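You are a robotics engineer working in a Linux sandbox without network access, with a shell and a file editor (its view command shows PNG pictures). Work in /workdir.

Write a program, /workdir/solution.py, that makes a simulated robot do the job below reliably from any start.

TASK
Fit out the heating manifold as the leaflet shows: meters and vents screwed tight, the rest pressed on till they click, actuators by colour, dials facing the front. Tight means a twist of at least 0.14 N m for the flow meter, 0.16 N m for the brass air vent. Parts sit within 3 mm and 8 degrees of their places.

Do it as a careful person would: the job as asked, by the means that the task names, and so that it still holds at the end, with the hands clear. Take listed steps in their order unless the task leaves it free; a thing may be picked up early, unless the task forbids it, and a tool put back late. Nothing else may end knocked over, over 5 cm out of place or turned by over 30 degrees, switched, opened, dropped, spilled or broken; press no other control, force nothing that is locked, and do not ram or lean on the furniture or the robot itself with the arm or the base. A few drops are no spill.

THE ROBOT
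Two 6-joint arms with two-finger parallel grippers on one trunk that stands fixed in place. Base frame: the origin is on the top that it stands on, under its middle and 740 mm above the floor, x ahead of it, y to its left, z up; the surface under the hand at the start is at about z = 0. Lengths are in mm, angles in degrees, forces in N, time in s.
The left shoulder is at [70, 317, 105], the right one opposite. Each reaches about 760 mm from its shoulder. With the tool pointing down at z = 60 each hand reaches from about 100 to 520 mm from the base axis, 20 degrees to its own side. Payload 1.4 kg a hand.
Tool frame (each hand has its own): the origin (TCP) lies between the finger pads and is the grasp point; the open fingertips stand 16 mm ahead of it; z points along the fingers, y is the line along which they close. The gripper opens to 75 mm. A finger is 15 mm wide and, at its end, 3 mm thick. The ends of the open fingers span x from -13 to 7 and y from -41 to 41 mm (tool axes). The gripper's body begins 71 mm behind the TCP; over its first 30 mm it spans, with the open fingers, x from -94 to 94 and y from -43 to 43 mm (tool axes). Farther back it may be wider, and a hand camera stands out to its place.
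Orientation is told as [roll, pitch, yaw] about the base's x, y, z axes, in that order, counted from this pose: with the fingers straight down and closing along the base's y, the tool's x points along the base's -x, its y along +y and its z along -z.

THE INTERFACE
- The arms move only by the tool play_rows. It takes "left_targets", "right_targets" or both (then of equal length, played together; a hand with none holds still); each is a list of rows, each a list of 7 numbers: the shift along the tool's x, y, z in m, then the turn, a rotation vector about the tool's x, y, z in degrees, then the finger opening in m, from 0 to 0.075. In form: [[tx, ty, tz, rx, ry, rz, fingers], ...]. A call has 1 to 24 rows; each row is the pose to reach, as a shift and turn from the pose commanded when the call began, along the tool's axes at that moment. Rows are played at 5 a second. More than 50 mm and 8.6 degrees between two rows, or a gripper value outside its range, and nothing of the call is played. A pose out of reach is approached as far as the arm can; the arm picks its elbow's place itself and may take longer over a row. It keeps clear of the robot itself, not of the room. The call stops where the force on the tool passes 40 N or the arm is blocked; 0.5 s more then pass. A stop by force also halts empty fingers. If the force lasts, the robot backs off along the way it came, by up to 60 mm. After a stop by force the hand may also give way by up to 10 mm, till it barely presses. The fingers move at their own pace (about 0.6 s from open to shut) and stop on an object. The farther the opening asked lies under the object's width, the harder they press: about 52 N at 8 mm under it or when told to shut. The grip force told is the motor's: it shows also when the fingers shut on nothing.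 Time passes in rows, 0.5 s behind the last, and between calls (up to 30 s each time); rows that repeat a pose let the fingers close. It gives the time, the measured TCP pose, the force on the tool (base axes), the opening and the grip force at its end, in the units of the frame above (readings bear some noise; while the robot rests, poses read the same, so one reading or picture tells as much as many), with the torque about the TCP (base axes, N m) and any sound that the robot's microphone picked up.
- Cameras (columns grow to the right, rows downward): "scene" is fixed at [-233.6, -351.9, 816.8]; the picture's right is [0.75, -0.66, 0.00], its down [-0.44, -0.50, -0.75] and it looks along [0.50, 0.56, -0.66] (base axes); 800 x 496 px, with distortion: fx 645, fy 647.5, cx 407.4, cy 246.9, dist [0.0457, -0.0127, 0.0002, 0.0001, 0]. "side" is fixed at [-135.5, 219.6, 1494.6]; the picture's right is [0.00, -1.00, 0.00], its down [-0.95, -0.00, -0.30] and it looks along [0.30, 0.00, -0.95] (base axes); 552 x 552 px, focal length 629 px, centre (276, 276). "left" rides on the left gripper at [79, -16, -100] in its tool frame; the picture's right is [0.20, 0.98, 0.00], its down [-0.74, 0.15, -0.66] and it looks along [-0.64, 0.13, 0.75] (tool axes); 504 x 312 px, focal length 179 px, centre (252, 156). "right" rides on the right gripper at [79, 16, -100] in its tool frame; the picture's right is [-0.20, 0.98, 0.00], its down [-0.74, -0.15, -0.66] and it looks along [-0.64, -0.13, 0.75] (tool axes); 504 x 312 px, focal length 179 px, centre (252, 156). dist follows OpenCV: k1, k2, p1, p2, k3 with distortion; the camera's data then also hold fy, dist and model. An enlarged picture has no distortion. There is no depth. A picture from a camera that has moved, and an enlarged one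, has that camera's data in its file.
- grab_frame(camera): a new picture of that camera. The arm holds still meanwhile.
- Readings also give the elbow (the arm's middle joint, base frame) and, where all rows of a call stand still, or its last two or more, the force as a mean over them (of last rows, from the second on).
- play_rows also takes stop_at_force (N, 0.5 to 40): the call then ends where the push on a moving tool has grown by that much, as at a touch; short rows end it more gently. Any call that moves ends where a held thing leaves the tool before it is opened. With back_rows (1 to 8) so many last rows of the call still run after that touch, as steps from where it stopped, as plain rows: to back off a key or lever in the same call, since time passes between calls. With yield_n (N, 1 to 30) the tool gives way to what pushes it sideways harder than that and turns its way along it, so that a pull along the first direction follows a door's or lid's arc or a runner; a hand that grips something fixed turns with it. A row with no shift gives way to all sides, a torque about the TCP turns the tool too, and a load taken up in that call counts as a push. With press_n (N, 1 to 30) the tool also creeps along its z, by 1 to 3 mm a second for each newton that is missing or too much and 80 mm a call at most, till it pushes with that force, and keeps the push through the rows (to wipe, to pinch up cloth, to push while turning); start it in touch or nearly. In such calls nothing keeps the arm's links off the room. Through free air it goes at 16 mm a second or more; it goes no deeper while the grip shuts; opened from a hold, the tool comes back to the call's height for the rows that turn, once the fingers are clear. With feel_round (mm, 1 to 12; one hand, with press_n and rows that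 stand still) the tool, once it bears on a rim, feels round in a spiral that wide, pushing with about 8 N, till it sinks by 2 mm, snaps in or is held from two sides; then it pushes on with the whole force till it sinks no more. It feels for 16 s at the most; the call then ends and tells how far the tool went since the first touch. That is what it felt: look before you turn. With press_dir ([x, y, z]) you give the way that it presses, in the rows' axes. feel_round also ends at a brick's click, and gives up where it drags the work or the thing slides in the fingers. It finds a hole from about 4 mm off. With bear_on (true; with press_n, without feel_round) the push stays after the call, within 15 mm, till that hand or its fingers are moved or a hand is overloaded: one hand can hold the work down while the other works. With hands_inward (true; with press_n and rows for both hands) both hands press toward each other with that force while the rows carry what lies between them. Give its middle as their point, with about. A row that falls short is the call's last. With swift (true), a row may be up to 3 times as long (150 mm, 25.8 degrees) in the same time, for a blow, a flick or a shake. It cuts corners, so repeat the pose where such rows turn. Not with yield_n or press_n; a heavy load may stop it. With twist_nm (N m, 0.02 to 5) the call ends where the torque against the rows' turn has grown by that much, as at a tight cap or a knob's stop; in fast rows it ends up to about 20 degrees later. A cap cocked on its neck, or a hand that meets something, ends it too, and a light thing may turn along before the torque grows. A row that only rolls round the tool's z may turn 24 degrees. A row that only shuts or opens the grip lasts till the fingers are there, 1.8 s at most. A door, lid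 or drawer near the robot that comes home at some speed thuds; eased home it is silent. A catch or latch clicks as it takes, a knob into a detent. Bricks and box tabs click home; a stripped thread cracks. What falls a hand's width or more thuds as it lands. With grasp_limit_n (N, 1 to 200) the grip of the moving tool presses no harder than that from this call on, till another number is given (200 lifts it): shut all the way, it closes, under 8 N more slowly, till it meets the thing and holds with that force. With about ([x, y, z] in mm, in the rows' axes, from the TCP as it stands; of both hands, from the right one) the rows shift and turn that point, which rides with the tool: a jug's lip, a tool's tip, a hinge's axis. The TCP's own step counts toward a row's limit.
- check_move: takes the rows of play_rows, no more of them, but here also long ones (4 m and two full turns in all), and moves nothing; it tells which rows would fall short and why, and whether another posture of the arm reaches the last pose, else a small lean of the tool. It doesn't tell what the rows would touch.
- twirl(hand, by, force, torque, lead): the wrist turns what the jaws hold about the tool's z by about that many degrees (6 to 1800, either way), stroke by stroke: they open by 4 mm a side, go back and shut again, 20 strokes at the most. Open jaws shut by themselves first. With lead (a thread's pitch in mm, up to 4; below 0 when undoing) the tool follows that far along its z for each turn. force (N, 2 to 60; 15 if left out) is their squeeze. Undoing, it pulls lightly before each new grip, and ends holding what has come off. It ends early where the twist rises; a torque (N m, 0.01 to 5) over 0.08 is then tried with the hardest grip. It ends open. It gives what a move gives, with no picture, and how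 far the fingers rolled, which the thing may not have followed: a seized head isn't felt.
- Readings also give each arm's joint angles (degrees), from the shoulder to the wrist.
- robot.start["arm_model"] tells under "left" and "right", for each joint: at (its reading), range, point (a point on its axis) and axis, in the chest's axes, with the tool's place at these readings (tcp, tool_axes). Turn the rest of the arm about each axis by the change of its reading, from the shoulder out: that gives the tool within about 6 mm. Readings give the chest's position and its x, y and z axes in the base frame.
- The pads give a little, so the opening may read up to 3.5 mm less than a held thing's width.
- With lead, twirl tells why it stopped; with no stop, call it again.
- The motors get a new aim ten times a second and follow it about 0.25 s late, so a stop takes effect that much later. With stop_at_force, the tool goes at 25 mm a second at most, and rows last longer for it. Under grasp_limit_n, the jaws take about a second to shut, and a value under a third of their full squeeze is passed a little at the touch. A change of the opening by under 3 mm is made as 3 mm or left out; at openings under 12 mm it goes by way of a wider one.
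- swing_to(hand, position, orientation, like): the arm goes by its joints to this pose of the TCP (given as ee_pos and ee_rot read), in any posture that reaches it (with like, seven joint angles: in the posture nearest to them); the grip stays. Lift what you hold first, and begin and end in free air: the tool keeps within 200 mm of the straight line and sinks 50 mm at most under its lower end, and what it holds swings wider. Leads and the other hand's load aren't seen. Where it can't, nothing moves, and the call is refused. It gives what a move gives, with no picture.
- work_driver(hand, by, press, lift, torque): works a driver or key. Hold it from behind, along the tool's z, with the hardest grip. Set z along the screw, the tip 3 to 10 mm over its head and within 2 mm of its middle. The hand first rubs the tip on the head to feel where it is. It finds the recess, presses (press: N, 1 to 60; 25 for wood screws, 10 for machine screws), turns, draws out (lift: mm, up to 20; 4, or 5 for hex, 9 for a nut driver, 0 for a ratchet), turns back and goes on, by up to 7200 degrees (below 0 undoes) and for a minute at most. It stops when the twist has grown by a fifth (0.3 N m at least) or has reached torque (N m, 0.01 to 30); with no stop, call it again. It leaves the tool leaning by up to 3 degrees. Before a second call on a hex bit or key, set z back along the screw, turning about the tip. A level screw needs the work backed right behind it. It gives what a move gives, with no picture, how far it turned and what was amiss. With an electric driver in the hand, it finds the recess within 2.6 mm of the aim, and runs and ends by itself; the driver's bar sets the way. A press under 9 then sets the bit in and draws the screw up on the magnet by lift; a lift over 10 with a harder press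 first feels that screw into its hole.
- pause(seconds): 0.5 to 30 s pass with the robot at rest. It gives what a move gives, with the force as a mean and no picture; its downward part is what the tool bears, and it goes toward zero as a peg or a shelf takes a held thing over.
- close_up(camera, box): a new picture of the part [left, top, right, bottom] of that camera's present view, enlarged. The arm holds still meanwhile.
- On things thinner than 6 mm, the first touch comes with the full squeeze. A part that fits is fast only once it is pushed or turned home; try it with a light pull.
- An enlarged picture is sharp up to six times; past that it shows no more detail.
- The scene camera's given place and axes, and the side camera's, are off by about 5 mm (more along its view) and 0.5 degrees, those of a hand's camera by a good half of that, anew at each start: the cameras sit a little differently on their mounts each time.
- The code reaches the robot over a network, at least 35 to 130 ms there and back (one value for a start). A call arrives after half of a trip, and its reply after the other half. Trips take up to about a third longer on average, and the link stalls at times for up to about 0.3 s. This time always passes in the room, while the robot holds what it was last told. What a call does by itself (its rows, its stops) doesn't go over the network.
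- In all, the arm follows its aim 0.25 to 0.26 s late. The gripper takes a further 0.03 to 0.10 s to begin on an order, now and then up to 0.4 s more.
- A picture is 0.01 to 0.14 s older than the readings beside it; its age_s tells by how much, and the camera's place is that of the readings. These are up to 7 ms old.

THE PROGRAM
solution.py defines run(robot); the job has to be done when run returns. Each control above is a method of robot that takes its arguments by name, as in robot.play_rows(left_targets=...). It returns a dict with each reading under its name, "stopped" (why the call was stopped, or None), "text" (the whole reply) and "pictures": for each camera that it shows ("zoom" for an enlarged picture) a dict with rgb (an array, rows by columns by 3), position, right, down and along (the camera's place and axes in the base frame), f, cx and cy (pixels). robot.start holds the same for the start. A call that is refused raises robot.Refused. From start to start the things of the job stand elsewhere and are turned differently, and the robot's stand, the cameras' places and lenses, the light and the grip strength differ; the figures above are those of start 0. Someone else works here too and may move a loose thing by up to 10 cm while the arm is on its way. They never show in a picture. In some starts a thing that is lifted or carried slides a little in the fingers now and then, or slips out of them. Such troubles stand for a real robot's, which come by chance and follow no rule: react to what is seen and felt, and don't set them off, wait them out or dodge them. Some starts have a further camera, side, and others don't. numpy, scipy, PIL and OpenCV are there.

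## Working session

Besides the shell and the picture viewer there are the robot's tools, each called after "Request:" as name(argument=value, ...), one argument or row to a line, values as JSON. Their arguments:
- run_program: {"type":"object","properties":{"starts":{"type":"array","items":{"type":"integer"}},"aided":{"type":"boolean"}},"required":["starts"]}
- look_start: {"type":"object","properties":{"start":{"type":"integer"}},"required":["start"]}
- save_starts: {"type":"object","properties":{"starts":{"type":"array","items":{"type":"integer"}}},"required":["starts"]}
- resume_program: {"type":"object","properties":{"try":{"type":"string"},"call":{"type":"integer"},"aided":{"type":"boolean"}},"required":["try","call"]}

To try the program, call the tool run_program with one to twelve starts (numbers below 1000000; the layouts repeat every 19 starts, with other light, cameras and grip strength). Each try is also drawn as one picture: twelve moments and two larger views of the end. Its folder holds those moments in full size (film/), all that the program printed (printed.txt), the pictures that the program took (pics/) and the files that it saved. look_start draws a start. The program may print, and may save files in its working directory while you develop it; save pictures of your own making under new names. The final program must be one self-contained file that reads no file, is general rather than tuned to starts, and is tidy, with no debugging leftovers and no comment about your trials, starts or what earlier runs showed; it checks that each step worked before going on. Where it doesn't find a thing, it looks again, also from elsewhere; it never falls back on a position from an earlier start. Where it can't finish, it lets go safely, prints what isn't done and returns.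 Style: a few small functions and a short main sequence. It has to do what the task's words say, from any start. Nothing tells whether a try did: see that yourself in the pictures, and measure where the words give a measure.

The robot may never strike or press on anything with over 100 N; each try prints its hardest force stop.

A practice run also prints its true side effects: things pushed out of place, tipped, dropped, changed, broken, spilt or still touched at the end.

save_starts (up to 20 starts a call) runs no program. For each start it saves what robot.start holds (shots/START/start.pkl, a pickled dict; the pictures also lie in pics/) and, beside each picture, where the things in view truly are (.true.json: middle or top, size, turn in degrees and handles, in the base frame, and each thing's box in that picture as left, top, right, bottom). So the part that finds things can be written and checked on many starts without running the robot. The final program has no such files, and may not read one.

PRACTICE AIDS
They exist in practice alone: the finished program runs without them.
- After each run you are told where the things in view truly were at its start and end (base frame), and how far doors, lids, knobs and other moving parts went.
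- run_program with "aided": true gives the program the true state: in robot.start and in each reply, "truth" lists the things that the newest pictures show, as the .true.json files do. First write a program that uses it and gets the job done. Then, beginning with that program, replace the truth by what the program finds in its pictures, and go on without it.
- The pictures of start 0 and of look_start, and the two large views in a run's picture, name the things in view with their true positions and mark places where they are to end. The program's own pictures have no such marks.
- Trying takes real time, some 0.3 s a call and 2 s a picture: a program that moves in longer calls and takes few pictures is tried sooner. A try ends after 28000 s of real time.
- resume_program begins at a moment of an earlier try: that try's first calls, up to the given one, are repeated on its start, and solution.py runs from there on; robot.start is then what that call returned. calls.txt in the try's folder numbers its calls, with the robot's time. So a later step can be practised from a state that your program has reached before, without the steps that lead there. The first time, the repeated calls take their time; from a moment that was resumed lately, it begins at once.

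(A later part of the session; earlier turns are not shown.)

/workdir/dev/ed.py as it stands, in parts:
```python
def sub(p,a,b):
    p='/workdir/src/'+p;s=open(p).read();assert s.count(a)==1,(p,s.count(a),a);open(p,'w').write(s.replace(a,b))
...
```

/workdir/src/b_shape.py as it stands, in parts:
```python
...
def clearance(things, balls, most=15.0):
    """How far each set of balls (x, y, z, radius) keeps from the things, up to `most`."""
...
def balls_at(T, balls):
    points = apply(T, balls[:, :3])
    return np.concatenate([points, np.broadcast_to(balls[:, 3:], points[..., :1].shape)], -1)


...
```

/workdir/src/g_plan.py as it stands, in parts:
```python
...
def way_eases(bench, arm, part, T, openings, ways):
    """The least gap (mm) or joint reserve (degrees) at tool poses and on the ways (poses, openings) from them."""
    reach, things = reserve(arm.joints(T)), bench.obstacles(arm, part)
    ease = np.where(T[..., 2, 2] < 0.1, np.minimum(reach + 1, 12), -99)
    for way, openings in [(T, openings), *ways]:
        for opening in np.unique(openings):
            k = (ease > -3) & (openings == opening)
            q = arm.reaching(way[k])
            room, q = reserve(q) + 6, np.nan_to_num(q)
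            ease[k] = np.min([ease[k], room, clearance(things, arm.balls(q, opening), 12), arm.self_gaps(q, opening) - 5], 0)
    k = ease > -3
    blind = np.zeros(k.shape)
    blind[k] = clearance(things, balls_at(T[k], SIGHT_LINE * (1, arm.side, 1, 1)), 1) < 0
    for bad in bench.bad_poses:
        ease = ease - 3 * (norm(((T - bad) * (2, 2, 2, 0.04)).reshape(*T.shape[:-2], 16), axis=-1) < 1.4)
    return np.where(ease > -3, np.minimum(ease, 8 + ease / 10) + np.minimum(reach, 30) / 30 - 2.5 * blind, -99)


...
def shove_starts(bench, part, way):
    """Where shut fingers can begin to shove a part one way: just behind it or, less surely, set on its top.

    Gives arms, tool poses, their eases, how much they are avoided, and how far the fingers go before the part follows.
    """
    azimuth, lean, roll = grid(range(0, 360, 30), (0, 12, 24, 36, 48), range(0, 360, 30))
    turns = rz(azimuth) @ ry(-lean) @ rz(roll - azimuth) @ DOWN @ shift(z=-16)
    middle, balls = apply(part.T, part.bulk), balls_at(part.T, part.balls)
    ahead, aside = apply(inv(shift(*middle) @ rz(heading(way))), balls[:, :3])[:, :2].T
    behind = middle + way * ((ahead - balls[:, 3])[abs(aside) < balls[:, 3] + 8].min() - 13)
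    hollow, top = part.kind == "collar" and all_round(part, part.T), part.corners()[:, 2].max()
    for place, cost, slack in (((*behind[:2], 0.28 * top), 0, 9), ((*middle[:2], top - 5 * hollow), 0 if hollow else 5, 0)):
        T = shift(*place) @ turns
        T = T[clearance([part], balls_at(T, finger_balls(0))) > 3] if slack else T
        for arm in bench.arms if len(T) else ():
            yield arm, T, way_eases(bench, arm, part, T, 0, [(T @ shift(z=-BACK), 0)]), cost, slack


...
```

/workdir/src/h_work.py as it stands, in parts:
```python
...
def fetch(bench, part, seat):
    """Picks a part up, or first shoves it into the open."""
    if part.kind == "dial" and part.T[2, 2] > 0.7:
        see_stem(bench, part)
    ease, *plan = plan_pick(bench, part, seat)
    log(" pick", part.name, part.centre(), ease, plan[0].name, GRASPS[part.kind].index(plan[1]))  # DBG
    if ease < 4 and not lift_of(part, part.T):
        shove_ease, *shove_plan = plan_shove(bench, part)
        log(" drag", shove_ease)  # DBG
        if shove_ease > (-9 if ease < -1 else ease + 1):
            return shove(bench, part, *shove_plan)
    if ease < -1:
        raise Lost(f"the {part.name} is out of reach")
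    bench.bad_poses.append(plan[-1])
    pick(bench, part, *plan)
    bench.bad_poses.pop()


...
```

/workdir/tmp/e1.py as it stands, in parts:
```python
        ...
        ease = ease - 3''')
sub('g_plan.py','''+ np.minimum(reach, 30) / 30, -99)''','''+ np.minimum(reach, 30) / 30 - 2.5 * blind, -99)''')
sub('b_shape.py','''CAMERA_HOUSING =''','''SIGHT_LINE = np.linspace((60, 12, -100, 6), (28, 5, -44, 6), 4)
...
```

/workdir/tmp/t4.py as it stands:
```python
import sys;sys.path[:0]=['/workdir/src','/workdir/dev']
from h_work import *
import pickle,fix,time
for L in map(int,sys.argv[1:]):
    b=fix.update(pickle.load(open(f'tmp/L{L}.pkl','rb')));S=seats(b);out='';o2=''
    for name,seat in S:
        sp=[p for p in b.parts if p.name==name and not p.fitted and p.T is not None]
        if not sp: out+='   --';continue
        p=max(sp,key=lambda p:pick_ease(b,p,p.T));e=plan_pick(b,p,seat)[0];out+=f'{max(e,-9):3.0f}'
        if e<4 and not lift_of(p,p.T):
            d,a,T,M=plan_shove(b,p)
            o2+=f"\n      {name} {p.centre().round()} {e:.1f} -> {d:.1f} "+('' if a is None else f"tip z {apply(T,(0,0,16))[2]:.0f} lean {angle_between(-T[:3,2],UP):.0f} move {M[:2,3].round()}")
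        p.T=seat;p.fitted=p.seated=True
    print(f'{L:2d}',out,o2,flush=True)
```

View /workdir/tmp/s.png

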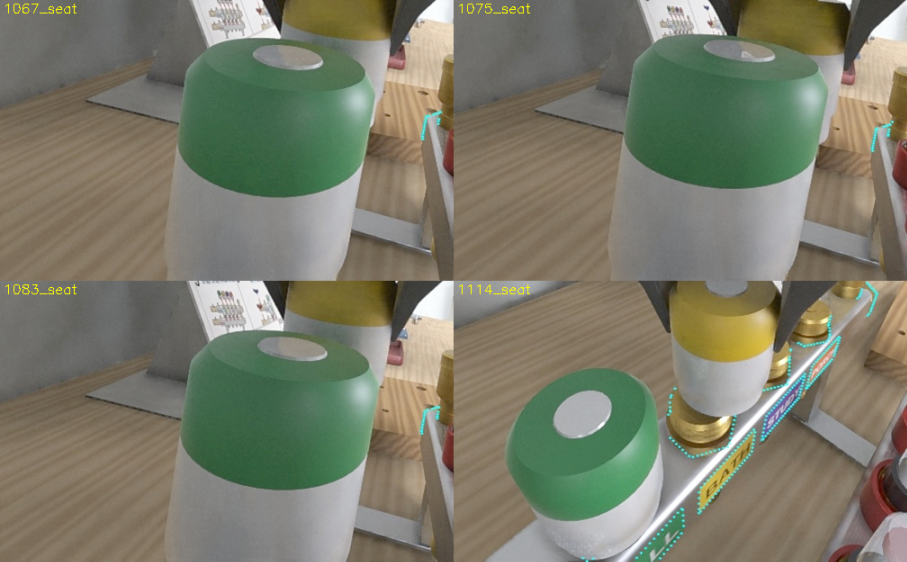

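```bash
cd /workdir; cp -r src old/src_ctx_0745; cat > tmp/e.py <<'E'
import sys;sys.path[:0]=['/workdir/dev']
from ed import *
sub('g_plan',"""    blind = np.zeros(k.shape)
    blind[k] = clearance(things, balls_at(T[k], SIGHT_LINE * (1, arm.side, 1, 1)), 1) < 0
""","""    blind = clearance(things, balls_at(T[k], SIGHT_LINE * (1, arm.side, 1, 1)), 1) < 0
    ease[k] = np.minimum(ease[k], np.where(blind, 3.5, 12))
""")
sub('g_plan'," / 30 - 2.5 * blind, -99)"," / 30, -99)")
sub('g_plan',"0 if hollow else 5, 0)","0 if hollow else 7, 0)")
E
cat dev/ed.py | head -12; python tmp/e.py; (python tmp/t4.py 0 1 2 3 4 5 6 7 8 9 > tmp/o1.txt & python tmp/t4.py 10 11 12 13 14 15 16 17 18 > tmp/o2.txt; wait); cat tmp/o1.txt tmp/o2.txt
```

```text
def sub(p,a,b):
    p='/workdir/src/'+p;s=open(p).read();assert s.count(a)==1,(p,s.count(a),a);open(p,'w').write(s.replace(a,b))
def func(p,name,text,indent=''):
    """replace a whole function or method"""
    import re
    p='/workdir/src/'+p;L=open(p).read().split('\n')
    i=next(k for k,l in enumerate(L) if l.startswith(indent+'def '+name+'('))
    j=next((k for k in range(i+1,len(L)) if L[k].strip() and len(L[k])-len(L[k].lstrip())<=len(indent)),len(L))
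    while not L[j-1].strip(): j-=1
    new=text.strip('\n').split('\n') if text else []
    if not text:
        while j<len(L) and not L[j].strip(): j+=1
 0  10 12 12 12  7  7  7  8 12 10  9  6 10 10 -9  9  8  7 
      blue handle [626. 552.   9.] -102.5 -> 7.2 tip z 5 lean 36 move [-34.  28.]
 1  12 12 12 12  8  8  7  8 12 11 -9 -1  2 10 10 -9 10  7 
      green actuator [321. 519.  26.] -102.4 -> -5.2 tip z 52 lean 12 move [ 18. 103.]
      yellow actuator [382. 807.  21.] -1.1 -> -7.3 tip z 42 lean 36 move [-99.  36.]
      purple actuator [446. 559.  21.] 2.1 -> 6.3 tip z 42 lean 24 move [35.  0.]
      red handle [538. 406.   9.] -102.5 -> 9.8 tip z 5 lean 12 move [-22. -38.]
 2  12 12 12 12  8  8  8  6 11 12  5  7 12  7  8  7 10  7 
 3  12 12 12 12  6  6  6  8 12 12 12  7 10  8  7 -9 -1 -1 
      red handle [157. 360.   9.] -102.5 -> 8.8 tip z 5 lean 12 move [ 34. -28.]
      dial [ 157. -230.    7.] -0.6 -> 3.7 tip z 4 lean 36 move [ 22. -38.]
      dial [ 280. -349.    8.] -1.2 -> 2.7 tip z 4 lean 24 move [-114.    0.]
 4  11 11 11 11  8  7  6   -- 12 11 11  6  6  8  8  8  7  3 
      dial [ 366. -441.    7.] 3.3 -> 2.3 tip z 14 lean 24 move [-11. -64.]
 5  12 10 10 12  8  8  6  6 11 10 12 11  7 11  8  8  8  7 
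 6  12 12 12 12  6  8  6  6 12 12 -6  7 10 10  7 -9 10  8 
      green actuator [324. -50.  26.] -5.8 -> -0.3 tip z 52 lean 48 move [80. 67.]
      red handle [ 233. -254.    8.] -102.5 -> 5.7 tip z 5 lean 36 move [-37.  64.]
 7  12 12 12 12  8  8  6  5 12 11 12 10 10  8  8  8  8 -2 
      dial [ 446. -363.    8.] -2.3 -> 4.2 tip z 4 lean 12 move [ 20. 112.]
 8  12 12 12 12  8  8  8  6 12 11 12  7  7 11  8  9 11  8 
 9  12 11 12 11  8  7  7  5 12 11  8  6 10  8  8  9 10  8 
10  12 12 12 10  8  8  8  8 12 11  8  7  7 11  8  7  7  0 
      dial [441. 166.   7.] 0.1 -> 3.1 tip z 14 lean 24 move [ 27. -22.]
11  12 12 12 12  6  6  8  6 12 12 11  7  7 10  9  7  8  8 
12  12 12 12 12  6  6  6  6 12 12  7  7  7 11  7  8 11 10 
13  12 12 12 12  8  8  6  6 12 11 11  7  7 11  8  8  8  6 
14  12 11 12 12  6  6  6  2 12 12 11  9 10  7  8  7  9  6 
      collar [335.  35.  11.] 1.8 -> 7.0 tip z 17 lean 36 move [11. 64.]
15  12 11 12 12  6  8  8  6 12 11 -0 10  9 10 10  8  9  7 
      green actuator [308.  77.  21.] -0.3 -> 6.2 tip z 42 lean 12 move [-32.  56.]
16  12 12 12 12  8  8  8  6 12 12  3  9 10 10  8  9  8 -9 
      green actuator [360.  -9.  21.] 2.9 -> 10.2 tip z 12 lean 36 move [114.   0.]
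      dial [ 276. -477.    7.] -102.5 -> -0.7 tip z 14 lean 12 move [ 99. -36.]
17  12 12 12 12  8  6  6  6 12 12 12  8 10 12  8  8 10  6 
18  11 11 11 11  8  8  6  6 12 11 11  7 10 10  8  6  7  0 
      dial [ 230. -380.    8.] 0.5 -> 3.7 tip z 15 lean 24 move [-53. -91.]Traceback (most recent call last):
  File "/workdir/tmp/e.py", line 3, in <module>
    sub('g_plan',"""    blind = np.zeros(k.shape)
    ~~~^^^^^^^^^^^^^^^^^^^^^^^^^^^^^^^^^^^^^^^^^^
        blind[k] = clearance(things, balls_at(T[k], SIGHT_LINE * (1, arm.side, 1, 1)), 1) < 0
        ^^^^^^^^^^^^^^^^^^^^^^^^^^^^^^^^^^^^^^^^^^^^^^^^^^^^^^^^^^^^^^^^^^^^^^^^^^^^^^^^^^^^^
    ""","""    blind = clearance(things, balls_at(T[k], SIGHT_LINE * (1, arm.side, 1, 1)), 1) < 0
    ^^^^^^^^^^^^^^^^^^^^^^^^^^^^^^^^^^^^^^^^^^^^^^^^^^^^^^^^^^^^^^^^^^^^^^^^^^^^^^^^^^^^^^^^^^^^^
        ease[k] = np.minimum(ease[k], np.where(blind, 3.5, 12))
        ^^^^^^^^^^^^^^^^^^^^^^^^^^^^^^^^^^^^^^^^^^^^^^^^^^^^^^^
    """)
    ^^^^
  File "/workdir/dev/ed.py", line 2, in sub
    p='/workdir/src/'+p;s=open(p).read();assert s.count(a)==1,(p,s.count(a),a);open(p,'w').write(s.replace(a,b))
                          ~~~~^^^
FileNotFoundError: [Errno 2] No such file or directory: '/workdir/src/g_plan'
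```

```bash
cd /workdir; sed -i "s/'g_plan'/'g_plan.py'/" tmp/e.py; python tmp/e.py; cat tmp/o1.txt tmp/o2.txt > tmp/o_old.txt; (python tmp/t4.py 0 1 2 3 4 5 6 7 8 9 > tmp/o1.txt & python tmp/t4.py 10 11 12 13 14 15 16 17 18 > tmp/o2.txt; wait); cat tmp/o1.txt tmp/o2.txt | diff - tmp/o_old.txt | grep '^<'
```

```text
<  1  12 12 12 12  8  8  7  7 12 11 -9  1  2 10 10 -9 10  7 
<       green actuator [321. 519.  26.] -102.4 -> -7.2 tip z 52 lean 12 move [ 18. 103.]
<       yellow actuator [382. 807.  21.] 0.7 -> -9.3 tip z 42 lean 36 move [-99.  36.]
<       purple actuator [446. 559.  21.] 2.1 -> 5.8 tip z 12 lean 24 move [22. 38.]
<  4  11 11 11 11  8  7  6   -- 12 11 11  6  6  7  8  8  7  3 
<       dial [ 366. -441.    7.] 3.3 -> 0.3 tip z 14 lean 24 move [-11. -64.]
<  6  12 12 12 12  6  8  6  6 12 12 -3  7 10 10  7 -9 10  8 
<       green actuator [324. -50.  26.] -3.2 -> -0.1 tip z 15 lean 48 move [ 41. -15.]
<  7  12 12 12 12  8  8  6  5 12 11 12 10 10  8  8  8  8  0 
<       dial [ 446. -363.    8.] 0.3 -> 4.2 tip z 4 lean 12 move [ 20. 112.]
<       dial [441. 166.   7.] 0.1 -> 1.9 tip z 4 lean 24 move [ 22. -38.]
< 12  12 12 12 12  6  6  6  6 12 12  7  7  7 11  8  8 11 10 
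<       collar [335.  35.  11.] 2.4 -> 7.0 tip z 17 lean 36 move [11. 64.]
<       green actuator [308.  77.  21.] -0.3 -> 4.2 tip z 42 lean 12 move [-32.  56.]
<       dial [ 276. -477.    7.] -102.5 -> -2.7 tip z 14 lean 12 move [ 99. -36.]
<       dial [ 230. -380.    8.] 0.5 -> 1.7 tip z 15 lean 24 move [-53. -91.]
```

```bash
cd /workdir; sed -i 's/if shove_ease > (-9 if ease < -1 else ease + 1)/if shove_ease > (-20 if ease < -1 else ease + 1)/' src/h_work.py; grep -n "shove_ease >" src/h_work.py; rm -rf runs/05[2-6]*/pics; cat dev/lg.sh; cat dev/x3.py
```

```text
482:        if shove_ease > (-20 if ease < -1 else ease + 1):
#!/bin/bash
# lg.sh run lo hi [extra grep -v]
r=$1; [ "$r" = last ] && r=$(ls /workdir/runs | tail -1)
awk -v a=${2:-0} -v b=${3:-99999} '$1>=a && $1<=b' /workdir/runs/$r/log.txt | grep -v -E "${4:-  miss|   back|^ *[0-9]+     [a-z]}" | cut -c1-${5:-160}
"""whole job, or part of it; dev/cfg.py tells what"""
import sys,pickle,time,glob,os,traceback
sys.path[:0]=['/workdir/src','/workdir/dev']
from h_work import *
import h_work,dbg
from dbg import Spy
def run(robot):
    cfg={};exec(open('/workdir/dev/cfg.py').read(),cfg)
    t0=time.process_time();todo=cfg.get('steps',range(18))
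    if robot.start['time']>0:
        f=min(cfg['states'],key=lambda f:abs(pickle.load(open(f,'rb')).time-robot.start['time']))
        import fix;b=fix.update(pickle.load(open(f,"rb")));b.robot=Spy(robot,int(os.path.basename(f)[:4]))
        for a in b.arms: a.robot=b.robot
        todo=[k for k in todo if k>=b.step]
    else:
        b=Bench(Spy(robot));b.step=0;survey(b);keep('survey',b,True);todo=cfg.get('only',todo)
    S=seats(b);out=[]
    if 'exp' in cfg:
        cfg.update({k:v for k,v in globals().items() if k not in cfg});cfg['exp'](b,S);keep('end',b);return
    for k in todo:
        b.step=k;c=STATE['calls']
        ok=install(b,*S[k]);out.append(f"{k}{'' if ok else ' FAILED'}")
        if not ok and cfg.get('halt',True): break
    b.step+=1;keep('end',b)
    clear_hands(b)
    L=open('log.txt').read().split('\n')
    print('steps',len(out),[o for o in out if 'F' in o],'calls',STATE['calls'],'cpu',round(time.process_time()-t0),[l.replace('!! SETBACK ','').strip()[:50] for l in L if 'SETBACK' in l][:14])
```

Request:
run_program(
  starts=[96,101,110,111,113,105],
)

```text
start 96: the program ran to its end; ended at 4689 s after 2000 calls; force stops 0; side effects: none; picture: runs/058_start96/film.png
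truly, at the start (base frame, mm): flow meter middle [313.0, 130.0, 53.0], turned -107.0 degrees; flow meter middle [294.0, 67.0, 53.0], turned -107.0 degrees; flow meter middle [274.0, 4.0, 53.0], turned -107.0 degrees; flow meter middle [374.0, 111.0, 53.0], turned -107.0 degrees; red locking collar middle [296.0, 691.0, 11.0], turned -148.0 degrees; red locking collar middle [125.0, 426.0, 11.0], turned 54.0 degrees; red locking collar middle [226.0, 485.0, 11.0], turned -59.0 degrees; red locking collar middle [186.0, 767.0, 11.0], turned -169.0 degrees; brass air vent middle [355.0, 48.0, 52.0], turned -107.0 degrees; brass air vent middle [336.0, -15.0, 52.0], turned -107.0 degrees; green actuator middle [322.0, 517.0, 26.0], turned -56.0 degrees; yellow actuator middle [384.0, 804.0, 21.0], turned -3.0 degrees; purple actuator middle [445.0, 557.0, 21.0], turned 51.0 degrees; orange actuator middle [448.0, 659.0, 26.0], turned -78.0 degrees; red valve handle middle [536.0, 404.0, 9.0], turned -78.0 degrees; blue valve handle middle [87.0, 620.0, 9.0], turned -126.0 degrees
truly, at the end (base frame, mm): flow meter middle [285.0, 260.0, 121.0], turned -11.0 degrees; flow meter middle [285.0, 360.0, 121.0], turned -70.0 degrees; flow meter middle [285.0, 410.0, 121.0], turned -30.0 degrees; flow meter middle [285.0, 310.0, 121.0], turned -38.0 degrees; red locking collar middle [285.0, 310.0, 95.0], turned 154.0 degrees; red locking collar middle [285.0, 410.0, 95.0], turned 130.0 degrees; red locking collar middle [285.0, 360.0, 95.0], turned 64.0 degrees; red locking collar middle [285.0, 260.0, 95.0], turned 103.0 degrees; brass air vent middle [285.0, 194.0, 120.0], turned -81.0 degrees; brass air vent middle [375.0, 194.0, 160.0], turned -69.0 degrees;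 green actuator middle [173.0, 122.0, 26.0], turned -144.0 degrees; yellow actuator middle [384.0, 804.0, 21.0], turned -3.0 degrees; purple actuator middle [445.0, 557.0, 21.0], turned 51.0 degrees; orange actuator middle [448.0, 659.0, 26.0], turned -78.0 degrees; red valve handle middle [536.0, 404.0, 9.0], turned -78.0 degrees; blue valve handle middle [87.0, 620.0, 9.0], turned -126.0 degrees
steps 11 ['10 FAILED'] calls 2000 cpu 190 ['902 stopped in row 4 (left hand): the held thing l', '1002 the green actuator has not been seen', '1100 the green actuator has not been seen', '1204 the green actuator has not been seen', '1304 the green actuator has not been seen', '1402 the green actuator has not been seen', '1499 the green actuator has not been seen', '1595 the green actuator has not been seen', '1695 the green actuator has not been seen', '1794 the green actuator has not been seen', '1898 the green actuator has not been seen']

start 101: the program ran to its end; ended at 3195 s after 1646 calls; force stops 0; side effects: none; picture: runs/058_start101/film.png
truly, at the start (base frame, mm): flow meter middle [318.0, -493.0, 53.0], turned -108.0 degrees; flow meter middle [298.0, -556.0, 53.0], turned -108.0 degrees; flow meter middle [277.0, -618.0, 53.0], turned -108.0 degrees; flow meter middle [379.0, -512.0, 53.0], turned -108.0 degrees; red locking collar middle [214.0, -112.0, 11.0], turned 81.0 degrees; red locking collar middle [585.0, 43.0, 11.0], turned -17.0 degrees; red locking collar middle [462.0, 259.0, 11.0], turned -32.0 degrees; red locking collar middle [504.0, 51.0, 11.0], turned 32.0 degrees; brass air vent middle [358.0, -575.0, 52.0], turned -108.0 degrees; brass air vent middle [338.0, -638.0, 52.0], turned -108.0 degrees; green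 actuator middle [322.0, -54.0, 26.0], turned -64.0 degrees; yellow actuator middle [320.0, 271.0, 21.0], turned 54.0 degrees; purple actuator middle [501.0, -27.0, 26.0], turned -124.0 degrees; orange actuator middle [371.0, 134.0, 26.0], turned -119.0 degrees; red valve handle middle [231.0, -259.0, 9.0], turned 15.0 degrees; blue valve handle middle [423.0, -99.0, 9.0], turned 128.0 degrees
truly, at the end (base frame, mm): flow meter middle [285.0, -190.0, 121.0], turned -26.0 degrees; flow meter middle [285.0, -240.0, 121.0], turned -58.0 degrees; flow meter middle [285.0, -290.0, 121.0], turned -72.0 degrees; flow meter middle [285.0, -340.0, 121.0], turned -73.0 degrees; red locking collar middle [285.0, -240.0, 95.0], turned 46.0 degrees; red locking collar middle [285.0, -340.0, 95.0], turned 59.0 degrees; red locking collar middle [285.0, -190.0, 95.0], turned -21.0 degrees; red locking collar middle [285.0, -290.0, 95.0], turned 16.0 degrees; brass air vent middle [375.0, -406.0, 160.0], turned -57.0 degrees; brass air vent middle [285.0, -406.0, 120.0], turned -55.0 degrees; green actuator middle [375.0, -190.0, 156.0], turned -157.0 degrees; yellow actuator middle [375.0, -240.0, 156.0], turned -69.0 degrees; purple actuator middle [375.0, -290.0, 156.0], turned 97.0 degrees; orange actuator middle [375.0, -340.0, 156.0], turned 135.0 degrees; red valve handle middle [285.0, -68.0, 104.0], turned 90.0 degrees; blue valve handle middle [375.0, -68.0, 144.0], turned 91.0 degrees
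steps 18 [] calls 1646 cpu 197 ['884 the green actuator is not where it was', '926 the green actuator is not where it was', '1273 the blue handle has turned in the fingers', '1343 the blue handle is not home', '1363 a pose is out of reach']

start 110: the program ran to its end; ended at 4569 s after 2177 calls; force stops 0; side effects: none; picture: runs/058_start110/film.png
truly, at the start (base frame, mm): flow meter middle [262.0, -409.0, 53.0], turned -90.0 degrees; flow meter middle [262.0, -475.0, 53.0], turned -90.0 degrees; flow meter middle [262.0, -541.0, 53.0], turned -90.0 degrees; flow meter middle [326.0, -409.0, 53.0], turned -90.0 degrees; red locking collar middle [201.0, -1.0, 11.0], turned -146.0 degrees; red locking collar middle [548.0, 77.0, 11.0], turned -132.0 degrees; red locking collar middle [43.0, 90.0, 11.0], turned -172.0 degrees; red locking collar middle [352.0, 277.0, 11.0], turned 52.0 degrees; brass air vent middle [326.0, -475.0, 52.0], turned -90.0 degrees; brass air vent middle [326.0, -541.0, 52.0], turned -90.0 degrees; green actuator middle [311.0, 84.0, 21.0], turned 11.0 degrees; yellow actuator middle [271.0, 242.0, 26.0], turned -94.0 degrees; purple actuator middle [450.0, 105.0, 26.0], turned -78.0 degrees; orange actuator middle [384.0, 180.0, 26.0], turned -109.0 degrees; red valve handle middle [200.0, 68.0, 9.0], turned 20.0 degrees; blue valve handle middle [423.0, 241.0, 9.0], turned 8.0 degrees
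truly, at the end (base frame, mm): flow meter middle [285.0, -140.0, 121.0], turned -57.0 degrees; flow meter middle [285.0, -90.0, 121.0], turned 1.0 degrees; flow meter middle [285.0, -190.0, 121.0], turned -58.0 degrees; flow meter middle [285.0, -240.0, 121.0], turned -59.0 degrees; red locking collar middle [285.0, -140.0, 95.0], turned -159.0 degrees; red locking collar middle [285.0, -240.0, 95.0], turned 137.0 degrees; red locking collar middle [285.0, -190.0, 95.0], turned 83.0 degrees; red locking collar middle [285.0, -90.0, 95.0], turned -43.0 degrees; brass air vent middle [375.0, -306.0, 160.0], turned -56.0 degrees; brass air vent middle [285.0, -306.0, 120.0], turned -39.0 degrees; green actuator middle [375.0, -90.0, 156.0], turned 138.0 degrees; yellow actuator middle [375.0, -140.0, 156.0], turned -96.0 degrees; purple actuator middle [375.0, -190.0, 156.0], turned -118.0 degrees; orange actuator middle [375.0, -240.0, 156.0], turned -54.0 degrees; red valve handle middle [285.0, 32.0, 104.0], turned 89.0 degrees; blue valve handle middle [375.0, 32.0, 144.0], turned 92.0 degrees
steps 18 ['17 FAILED'] calls 2177 cpu 342 ['1054 the purple actuator is not where it was', '1112 the purple actuator is not where it was', '1149 the purple actuator is not where it was', '1223 stopped in row 5 (right hand): the held thing', '1490 stopped in row 6 (right hand): the held thing', '1598 the dial does not face the front', '1671 stopped in row 5 (right hand): the held thing', '1703 the dial is out of reach', '1731 the dial is out of reach', '1760 the dial is out of reach', '1790 the dial is out of reach', '1907 the dial is out of reach', '1937 the dial is out of reach', '2061 the dial is out of reach']

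start 111: the program ran to its end; ended at 2959 s after 1565 calls; force stops 0; side effects: none; picture: runs/058_start111/film.png
truly, at the start (base frame, mm): flow meter middle [165.0, -481.0, 53.0], turned -112.0 degrees; flow meter middle [141.0, -542.0, 53.0], turned -112.0 degrees; flow meter middle [116.0, -603.0, 53.0], turned -112.0 degrees; flow meter middle [225.0, -505.0, 53.0], turned -112.0 degrees; red locking collar middle [446.0, -74.0, 11.0], turned -51.0 degrees; red locking collar middle [207.0, 138.0, 11.0], turned -172.0 degrees; red locking collar middle [225.0, -228.0, 11.0], turned 165.0 degrees; red locking collar middle [223.0, -33.0, 11.0], turned -163.0 degrees; brass air vent middle [200.0, -566.0, 52.0], turned -112.0 degrees; brass air vent middle [175.0, -627.0, 52.0], turned -112.0 degrees; green actuator middle [363.0, -7.0, 21.0], turned 175.0 degrees; yellow actuator middle [295.0, 136.0, 21.0], turned 38.0 degrees; purple actuator middle [562.0, -37.0, 26.0], turned -60.0 degrees; orange actuator middle [406.0, 117.0, 26.0], turned -75.0 degrees; red valve handle middle [537.0, 229.0, 9.0], turned -157.0 degrees; blue valve handle middle [119.0, -83.0, 9.0], turned -65.0 degrees
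truly, at the end (base frame, mm): flow meter middle [285.0, -290.0, 121.0], turned -4.0 degrees; flow meter middle [285.0, -190.0, 121.0], turned 64.0 degrees; flow meter middle [285.0, -340.0, 121.0], turned 17.0 degrees; flow meter middle [285.0, -240.0, 121.0], turned 15.0 degrees; red locking collar middle [285.0, -240.0, 95.0], turned 97.0 degrees; red locking collar middle [285.0, -290.0, 95.0], turned 114.0 degrees; red locking collar middle [285.0, -340.0, 95.0], turned 22.0 degrees; red locking collar middle [285.0, -190.0, 95.0], turned 152.0 degrees; brass air vent middle [285.0, -406.0, 120.0], turned 25.0 degrees; brass air vent middle [375.0, -406.0, 160.0], turned 19.0 degrees; green actuator middle [375.0, -190.0, 156.0], turned 118.0 degrees; yellow actuator middle [375.0, -240.0, 156.0], turned 165.0 degrees; purple actuator middle [375.0, -290.0, 156.0], turned -167.0 degrees; orange actuator middle [375.0, -340.0, 156.0], turned 153.0 degrees; red valve handle middle [285.0, -68.0, 104.0], turned 90.0 degrees; blue valve handle middle [375.0, -68.0, 144.0], turned 88.0 degrees
steps 18 [] calls 1565 cpu 177 ['1326 the dial is not where it was', '1345 there is no free way', '1362 the dial is not where it was', '1397 the dial is not where it was', '1432 the dial is not where it was']

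start 113: the program ran to its end; ended at 3562 s after 2026 calls; force stops 0; side effects: none; picture: runs/058_start113/film.png
truly, at the start (base frame, mm): flow meter middle [203.0, -217.0, 53.0], turned -84.0 degrees; flow meter middle [210.0, -283.0, 53.0], turned -84.0 degrees; flow meter middle [217.0, -349.0, 53.0], turned -84.0 degrees; flow meter middle [266.0, -211.0, 53.0], turned -84.0 degrees; red locking collar middle [614.0, 434.0, 11.0], turned 164.0 degrees; red locking collar middle [328.0, 365.0, 11.0], turned -67.0 degrees; red locking collar middle [185.0, 322.0, 11.0], turned 118.0 degrees; red locking collar middle [336.0, 294.0, 11.0], turned 173.0 degrees; brass air vent middle [273.0, -276.0, 52.0], turned -84.0 degrees; brass air vent middle [280.0, -342.0, 52.0], turned -84.0 degrees; green actuator middle [417.0, 257.0, 26.0], turned -101.0 degrees; yellow actuator middle [297.0, 528.0, 21.0], turned 61.0 degrees; purple actuator middle [452.0, 324.0, 26.0], turned -110.0 degrees; orange actuator middle [258.0, 344.0, 26.0], turned -63.0 degrees; blue valve handle middle [566.0, 342.0, 9.0], turned 44.0 degrees; dial thermometer middle [417.0, -207.0, 7.0], turned 0.0 degrees
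truly, at the end (base frame, mm): flow meter middle [285.0, 60.0, 121.0], turned -73.0 degrees; flow meter middle [285.0, -40.0, 121.0], turned 51.0 degrees; flow meter middle [285.0, 10.0, 121.0], turned 60.0 degrees; flow meter middle [285.0, 110.0, 121.0], turned -91.0 degrees; red locking collar middle [285.0, -40.0, 95.0], turned -128.0 degrees; red locking collar middle [285.0, 110.0, 95.0], turned 129.0 degrees; red locking collar middle [285.0, 60.0, 95.0], turned 103.0 degrees; red locking collar middle [285.0, 10.0, 95.0], turned 54.0 degrees; brass air vent middle [285.0, -106.0, 120.0], turned -101.0 degrees; brass air vent middle [375.0, -106.0, 160.0], turned -66.0 degrees; green actuator middle [375.0, 110.0, 156.0], turned -78.0 degrees; yellow actuator middle [375.0, 60.0, 156.0], turned 109.0 degrees; purple actuator middle [375.0, 10.0, 156.0], turned -138.0 degrees; orange actuator middle [375.0, -40.0, 156.0], turned -77.0 degrees; red valve handle middle [285.0, 232.0, 104.0], turned 90.0 degrees; blue valve handle middle [375.0, 232.0, 144.0], turned 91.0 degrees
steps 18 [] calls 2026 cpu 211 ['1223 stopped in row 7 (left hand): the held thing ', '1478 the orange actuator is not where it was', '1690 a pose is out of reach', '1734 a pose is out of reach', '1784 a pose is out of reach']

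start 105: the program ran to its end; ended at 4967 s after 2222 calls; force stops 0; side effects: none; picture: runs/058_start105/film.png
truly, at the start (base frame, mm): flow meter middle [159.0, -30.0, 53.0], turned -92.0 degrees; flow meter middle [157.0, -96.0, 53.0], turned -92.0 degrees; flow meter middle [155.0, -162.0, 53.0], turned -92.0 degrees; flow meter middle [223.0, -33.0, 53.0], turned -92.0 degrees; red locking collar middle [190.0, 803.0, 11.0], turned -38.0 degrees; red locking collar middle [227.0, 556.0, 11.0], turned 111.0 degrees; red locking collar middle [290.0, 659.0, 11.0], turned -89.0 degrees; red locking collar middle [12.0, 513.0, 11.0], turned -132.0 degrees; brass air vent middle [221.0, -98.0, 52.0], turned -92.0 degrees; brass air vent middle [219.0, -164.0, 52.0], turned -92.0 degrees; green actuator middle [366.0, 534.0, 21.0], turned 177.0 degrees; yellow actuator middle [460.0, 696.0, 21.0], turned 170.0 degrees; purple actuator middle [476.0, 541.0, 21.0], turned 163.0 degrees; orange actuator middle [362.0, 649.0, 26.0], turned -121.0 degrees; red valve handle middle [620.0, 346.0, 9.0], turned 113.0 degrees; blue valve handle middle [514.0, 291.0, 9.0], turned 16.0 degrees
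truly, at the end (base frame, mm): flow meter middle [285.0, 310.0, 121.0], turned 47.0 degrees; flow meter middle [285.0, 260.0, 121.0], turned -10.0 degrees; flow meter middle [285.0, 160.0, 121.0], turned -11.0 degrees; flow meter middle [285.0, 210.0, 121.0], turned 8.0 degrees; red locking collar middle [285.0, 160.0, 95.0], turned 170.0 degrees; red locking collar middle [285.0, 310.0, 95.0], turned 96.0 degrees; red locking collar middle [285.0, 260.0, 95.0], turned -148.0 degrees; red locking collar middle [285.0, 210.0, 95.0], turned -97.0 degrees; brass air vent middle [285.0, 94.0, 120.0], turned -28.0 degrees; brass air vent middle [375.0, 94.0, 160.0], turned 4.0 degrees; green actuator middle [375.0, 310.0, 156.0], turned -171.0 degrees; yellow actuator middle [576.0, 721.0, 26.0], turned 38.0 degrees; purple actuator middle [476.0, 541.0, 21.0], turned 163.0 degrees; orange actuator middle [362.0, 649.0, 26.0], turned -121.0 degrees; red valve handle middle [620.0, 346.0, 9.0], turned 113.0 degrees; blue valve handle middle [514.0, 291.0, 9.0], turned 16.0 degrees
steps 12 ['11 FAILED'] calls 2222 cpu 254 ['581 the collar is not where it was', '1043 stopped in row 10 (left hand): the held thing', '1135 the yellow actuator has not been seen', '1232 the yellow actuator has not been seen', '1333 the yellow actuator has not been seen', '1444 the yellow actuator has not been seen', '1552 the yellow actuator has not been seen', '1654 the yellow actuator has not been seen', '1756 the yellow actuator has not been seen', '1862 the yellow actuator has not been seen']
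```

```bash
cd /workdir; bash dev/lg.sh 058_start96 850 1110 | cut -c1-150; echo; bash dev/lg.sh 058_start105 1020 1240 | cut -c1-150
```

```text
 855   dragged [ 21.7 103.3  -5.5] for [ 18.2 103.4   0. ] z -8.33 top [-1.5, -3.1, -0.8]
 859   inspect green actuator -0.30 -0.07 [ 6.7 -2.  -0.5] [-0.   0.  -0.2]
 861   inspect green actuator 0.30 0.75 [ 7.5  3.5 -3.3] [-57.7  76.   56.7]
 861  pick green actuator [343.1 592.7  24.9] 8.22 left 9
 865   inspect green actuator 0.43 0.78 [-1.5  1.4  0.8] [-0.1  0.  -0.2]
 872    at [-1.7 -1.  -0.8  0.3 -0.   0.3]
 873   grip 40.90 for 42 53.00
 876   held 0.81 [ 1.7 -0.1 -1.8  0.   0.1 -0.2] of 0.81 0.81 0.81 0.00
 876  deliver 8.68 [196.6  87.   21. ]
 876    route 17 -1.67 15.31
 880   held 0.69 [-0.5  0.1  0.3 -0.2 -0.8 -0.1] of 0.69 0.69 0.69 0.00
 885   down [ 2.5 -0.3  0.1  0.  -0.   0. ]
 887  pick green actuator [183.9  64.3  21. ] 10.17 left 7
 891   inspect green actuator 0.57 0.82 [-3.   1.8  0.1] [ 0.1 -0.  -0.2]
 896    at [-1.4 -0.4 -1.1 -0.   0.  -0.1]
 897   grip 40.50 for 42 52.90
 900   held 0.97 [ 1.5 -0.2  1.2  0.   2.1 -0.3] of 0.97 0.97 0.97 4.00
 900  deliver 10.63 [372.6 395.9 128.8]
 901   ! play_rows stopped in row 4 (left hand): the held thing left the tool; the commanded pose is now the measured one
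 902 !! SETBACK stopped in row 4 (left hand): the held thing left the tool; the commanded pose is now the measured one
1002 !! SETBACK the green actuator has not been seen
1046    route 21 2.00 20.00
1100 !! SETBACK the green actuator has not been seen

1024   down [-0.8  0.8 -0.8  0.2 -0.2  0.3]
1026  pick yellow actuator [141.6 689.2  26. ] 11.25 left 3
1030   inspect yellow actuator 0.58 0.72 [ 1.  -1.9  0.9] [-0.1  0.  -0. ]
1037    at [ 1.3  0.6 -0.3  0.1  0.3 -0.1]
1038   grip 40.60 for 42 60.00
1041   held 0.99 [-1.9 -0.4 -0.3  0.3 -0.3 -0.1] of 0.99 0.99 0.99 0.00
1041  deliver 11.73 [354.9 273.1 128.8]
1042   ! play_rows heard: thud, thud | stopped in row 10 (left hand): the held thing left the tool; the commanded pose is now the measured one
1043 !! SETBACK stopped in row 10 (left hand): the held thing left the tool; the commanded pose is now the measured one
1135 !! SETBACK the yellow actuator has not been seen
1232 !! SETBACK the yellow actuator has not been seen
```

```bash
cd /workdir; cat src/f_find.py
```

```text
from e_bench import *
# ---------------------------------------------------------------- finding the parts

CELL = 3
RESTS = dict(meter=[ry(92), shift(z=18)], vent=[ry(87), shift(z=19)], collar=[shift(), ry(90)],
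             actuator=[shift(), ry(90), ry(180)], handle=[rx(90), shift(), rx(180)], dial=[ry(-90), shift()])
MARKS = dict(meter=("glass", 60), vent=("brass", 40), collar=("red", 11), actuator=(None, 44), handle=(None, 12),
             dial=("mirror", 51))


def rests(part):
    """The poses in which a part can stand or lie (meters and vents stand in the rack), its middle over the origin."""
    return [shift(*-apply(T, part.middle)[:2], T[2, 3] - apply(T, part.points)[:, 2].min()) @ T for T in RESTS[part.kind]]


def all_round(part, T):
    """Whether a part looks the same however it is turned about the vertical."""
    return part.kind not in ("handle", "dial") and abs(T[2, 2]) > 0.9


def cells(bench, height, every=1):
    """A level sheet of points over the bench."""
    x, y = np.mgrid[-340:425:CELL * every, -640:660:CELL * every]
    return apply(bench.manifold.T, np.dstack([x, y, np.full(x.shape, height)]))


def screens(bench):
    return [thing for thing in (bench.manifold, bench.leaflet, *POSTS) if thing.T is not None]


def top_view(bench, views, height):
    """How the tone of each cell differs from that of its surroundings, merged from the views."""
    points, total, weight = cells(bench, height), 0, 0
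    for view in views:
        worth = view.worth(points, screens(bench))
        total, weight = total + worth[..., None] * np.log(sample(view.smooth, view.project(points)) + 6), weight + worth
    seen = weight > 0.003
    merged = np.exp(total / np.maximum(weight, 1e-9)[..., None]) - 6
    merged[~seen] = np.median(merged[seen], axis=0)
    return (tone(merged) - tone(cv2.medianBlur(merged.clip(0, 255).astype(np.uint8), 41))) * seen[..., None]


def resemblance(change, tones, mirror):
    """How much better these tones explain a change of tone than the bare table does, and the most that they could."""
    expected = tones - TONES["table"]
    if mirror:
        change, expected = (v - 0.85 * v.mean(-1, keepdims=True) for v in (change, expected))
    return norm(change, axis=-1) - norm(change - expected, axis=-1), norm(expected, axis=-1)


def patches(change, paint):
    """How clearly each cell of a top view lies in a patch of this paint."""
    gained, most = resemblance(change, TONES[paint], paint == "mirror")
    return cv2.GaussianBlur(np.maximum(gained / most, -0.3).astype(np.float32), (0, 0), 5 / CELL)


def peaks(points, match):
    top = (match == cv2.dilate(match, np.ones((13, 13)))) & (match > 0.05)
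    return points[top][np.argsort(-match[top])]


def best_views(views, point, things, count):
    around = point + box((-28, 0, 28), (-28, 0, 28), (5,))[None]
    worth = np.array([view.worth(around, things)[0] for view in views])
    worth = np.minimum(worth.max(1), 0.6) * (worth > 0).mean(1) ** 5
    return [views[k] for k in np.argsort(-worth)[:count] if worth[k] > 0.15 * worth.max()]


def colour_evidence(view, thing, others):
    """How much better a thing explains the colours in a view than the bare bench does, and the most that it could."""
    middle, across = thing.centre(), view.T[:3, :2].T
    points = middle + grid(*[np.linspace(-1.4, 1.4, 32) * thing.radius] * 2).T @ across
    points = points[view.shows(view.project(points))]
    first, _ = cast([thing, *others, *view.gripper], view.T[:3, 3], points)
    own = np.array([solid in thing.solids for solid in first], bool)
    if not own.any() or all(first):
        return 0.0, 1e-6
    tones = sample(view.tones(1), view.project(points)[None])[0]
    change = tones[own] - np.median(tones[~first.astype(bool)], axis=0)
    paints = [solid.paint for solid in first[own]]
    evidence = resemblance(change, np.array([TONES[paint] for paint in paints]), "mirror" in paints)
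    return np.sum(evidence, axis=1) * (thing.radius * 2.8 / 31) ** 2


def racked(T):
    return 12 < T[2, 3] < 30 and T[2, 2] > 0.9


def has_room(part, T, others):
    return clearance(others, balls_at(shift(z=10 * racked(T)) @ T, part.balls)[None])[0] > -7


def fit_at(views, part, rest, place, others):
    """The best pose of a part that rests with its mark near a place, and how well the views bear it out."""
    trial, tries = Thing(part.solids), []
    x, y = grid(*[range(-15, 16, 3)] * 2)
    for yaw in [0] if all_round(part, rest) else range(0, 360, 20):
        turned = rz(yaw) @ rest
        trial.T = shift(*(place - apply(turned, (0, 0, MARKS[part.kind][1])))[:2]) @ turned
        poses = shift(x, y) @ trial.T
        scores = sum(rate_poses(view, trial, poses, 2) for view in views[:3])
        if has_room(part, poses[scores.argmax()], others):
            tries.append((scores.max(), poses[scores.argmax()]))
    found = [(None, 0, 0, 0)]
    for _, trial.T in sorted(tries, key=lambda t: -t[0])[:3]:
        trial.T, _ = refine(views, trial, [5, 4, 3], [6, 6, 1, 0.2, 0.2, 12], others, step=3)
        found.append((trial.T, *judge(views, trial, others)))
    return max(found, key=lambda f: f[1] * f[3])


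def judge(views, thing, others):
    """How well views bear a thing out: edges, likeness of the colours and the weight of that evidence."""
    x, y = grid(*[(-4, -2, 0, 2, 4)] * 2)
    poses, edges, colours = shift(x, y) @ thing.T, [], []
    for view in views:
        scores = rate_poses(view, thing, poses, 1.5, [*others, *view.gripper], 3)
        edges.append(scores.max())
        colours.append(colour_evidence(view, Thing(thing.solids, poses[scores.argmax()]), others))
    gained, most = np.mean(colours, axis=0)
    return np.mean(edges), gained / most, gained


def likely_places(bench, top, part, rest, others, count):
    """Where a part's mark may be if it rests so: over the rack's holes, or where a top view has its paint."""
    paint, mark = MARKS[part.kind]
    height = apply(rest, (0, 0, mark))[2]
    if racked(rest):
        places = apply(bench.rack.T, np.insert(RACK_HOLES[part.kind], 2, height, axis=1))
    else:
        height = 15 * round((height + 4) / 15)
        places = peaks(cells(bench, height), patches(top(height), paint or part.colour))
    return places[clearance(others, np.insert(places, 3, 0, axis=1)[:, None]) > 4][:count]


def sightings(bench, views, top, part, count):
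    """Poses that a part may have, each with the weight of the evidence for it."""
    found, others = [], bench.visible() + POSTS
    for rest in rests(part):
        for place in likely_places(bench, top, part, rest, others + STAND, count):
            near = best_views(views, place, screens(bench), 4)
            if near:
                T, edges, likeness, weight = fit_at(near, part, rest, place, others)
                log(f"    {part.name} {place.round()} {edges:.2f} {likeness:.2f} {weight:.0f}")  # DBG
                if racked(rest) and edges > 0.35:
                    found.append((edges * max(weight, 200), T))
                elif edges > 0.3 and edges * likeness > (0.05 if part.kind in RACK_HOLES else 0.12):
                    found.append((edges * weight * (0.4 if part.kind == "dial" and T[2, 2] > 0.9 else 1), T))
    return found


def locate(bench):
    """Gives a place to each part without one that the survey's views show."""
    top = cache(partial(top_view, bench, bench.views))
    for greys in (False, True, True):
        missing = [part for part in bench.parts if part.T is None and (greys or part.kind != "dial")]
        found = [(weight, name, T) for name, part in {part.name: part for part in missing}.items()
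                 for weight, T in sightings(bench, bench.views, top, part, 4 + sum(p.name == name for p in missing))]
        for weight, name, T in sorted(found, key=lambda entry: -entry[0]):
            part = next((part for part in missing if part.name == name and part.T is None), None)
            if part and has_room(part, T, bench.visible()):
                part.T = T
                log("  found", name, part.centre().round(), weight)  # DBG


def find_leaflet(bench):
    leaflet, middle = bench.leaflet, bench.manifold.T @ shift(210, -330)
    leaflet.T = middle
    views = best_views(bench.views, middle[:3, 3], [bench.manifold], 5)
    x, y, yaw = grid(range(-60, 61, 5), range(-150, 151, 5), range(-14, 15, 2))
    poses = middle @ shift(x, y) @ rz(yaw)
    scores = sum(rate_poses(view, leaflet, poses, 3, [bench.manifold, *view.gripper], 8) for view in views)
    leaflet.T = poses[scores.argmax()]
    log("leaflet", scores.max() / len(views), to_twist(inv(bench.manifold.T) @ leaflet.T))  # DBG


def find_rack(bench):
    """Finds the rack by the meters and vents that stand in it."""
    points, top = cells(bench, 60), top_view(bench, bench.views, 60)
    match = dict(meter=patches(top, "glass"), vent=patches(top, "brass"))
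    anchors = peaks(points, match["meter"])[:12]
    k, x, y, yaw = grid(range(len(anchors)), (-4, 0, 4), (-4, 0, 4), range(-60, 61, 2))
    poses = shift(*anchors[k.astype(int), :2].T) @ shift(x, y) @ rz(yaw) @ shift(64)
    scores = 0
    for kind, holes in RACK_HOLES.items():
        at = apply(inv(bench.manifold.T) @ poses, np.insert(holes, 2, 0, axis=1))
        corner = apply(inv(bench.manifold.T), points[0, 0])
        scores = scores + sample(match[kind], (at - corner)[..., 1::-1] / CELL + 0.5).clip(-0.1, 0.4).sum(1)
    stock = {part: shift(*hole) @ rests(part)[1] for kind, holes in RACK_HOLES.items()
             for part, hole in zip((part for part in bench.parts if part.kind == kind), holes)}
    full = Thing(RACK + [Solid(s.paint, apply(T, s.points)) for part, T in stock.items() for s in part.solids],
                 poses[scores.argmax()])
    views = best_views(bench.views, full.centre(), screens(bench), 5)
    bench.rack.T, _ = refine(views, full, [8, 6, 5, 4, 3], [6, 6, 0.5, 0.1, 0.1, 5], [bench.manifold], step=3)
    log("rack", scores.max(), _, to_twist(inv(bench.manifold.T) @ bench.rack.T))  # DBG
    for part, T in stock.items():
        part.T = bench.rack.T @ T


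def tour(bench, points, views, most, enough=0.25):
    """Adds pictures to the views till a sheet of points has been seen well enough."""
    seen = sum((view.worth(points, screens(bench)) for view in views), np.zeros(points.shape[:2]))
    for arm in sorted(bench.arms, key=lambda arm: norm(points.mean((0, 1)) - arm.foot[:3, 3])):
        pool, flat = bench.lookouts(arm), points.reshape(-1, 3)
        gains = steepness(arm.camera(pool)[:, 2, 3:] - flat[:, 2], in_sight(arm, pool, flat))
        gains *= (norm(flat - arm.foot[:3, 3], axis=1) < 700) & (flat[:, 0] > 0)
        novelty = np.ones(len(pool))
        for _ in range(most):
            need = np.exp(-seen.ravel() / enough)
            worth = (need * (1 - np.exp(-gains / 0.25))).mean(1) * novelty
            if worth.max() < 0.006:
                break
            novelty = np.minimum(novelty, unlike(pool, pool[worth.argmax()]) / 60)
            with suppress(Setback):
                bench.travel(arm, pool[worth.argmax()])
                views.append(arm.look())
                seen += views[-1].worth(points, screens(bench))
        bench.park(arm)


def read_labels(bench):
    """The colours of the rear bar's labels, from left to right."""
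    spots = apply(bench.manifold.T @ BARS[1], np.array([box((-19.2,), (y - 17, y, y + 17), (57, 73)) for y in PORTS])[:, :, None])
    changes = np.zeros((4, 3))
    for view in bench.views:
        flat = spots.reshape(-1, 3)
        _, depth = cast([bench.manifold, *view.gripper], view.T[:3, 3], flat)
        clear = (depth > norm(flat - view.T[:3, 3], axis=1) - 1) & view.shows(view.project(flat))
        if clear.all() and view.T[0, 3] < flat[0, 0] - 60:
            tones = np.median(sample(view.tones(1), view.project(flat).reshape(4, -1, 2)), axis=1)
            changes += tones - tones.mean(0)
    return max(permutations(ZONES), key=lambda order: (changes * [TONES[colour] for colour in order]).sum())


def survey(bench):
    """Learns where everything is."""
    for _ in range(3):
        find_manifold(bench)
        bench.views = []
        for arm in bench.arms:
            bench.park(arm)
        if all(calibrate(bench, arm) for arm in bench.arms):
            break
    else:
        raise Setback("the manifold was not found")
    for enough in (0.25, 1):
        tour(bench, cells(bench, 10, 12), bench.views, 12, enough)
        for part in bench.parts:
            part.T = None
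        find_leaflet(bench)
        find_rack(bench)
        locate(bench)
        if all(part.T is not None for part in bench.parts):
            break
    bench.zones = read_labels(bench)
    bench.manifold = Thing(bench.manifold.solids + label_solids(bench.zones), bench.manifold.T)
    bench.unexplored = []
```

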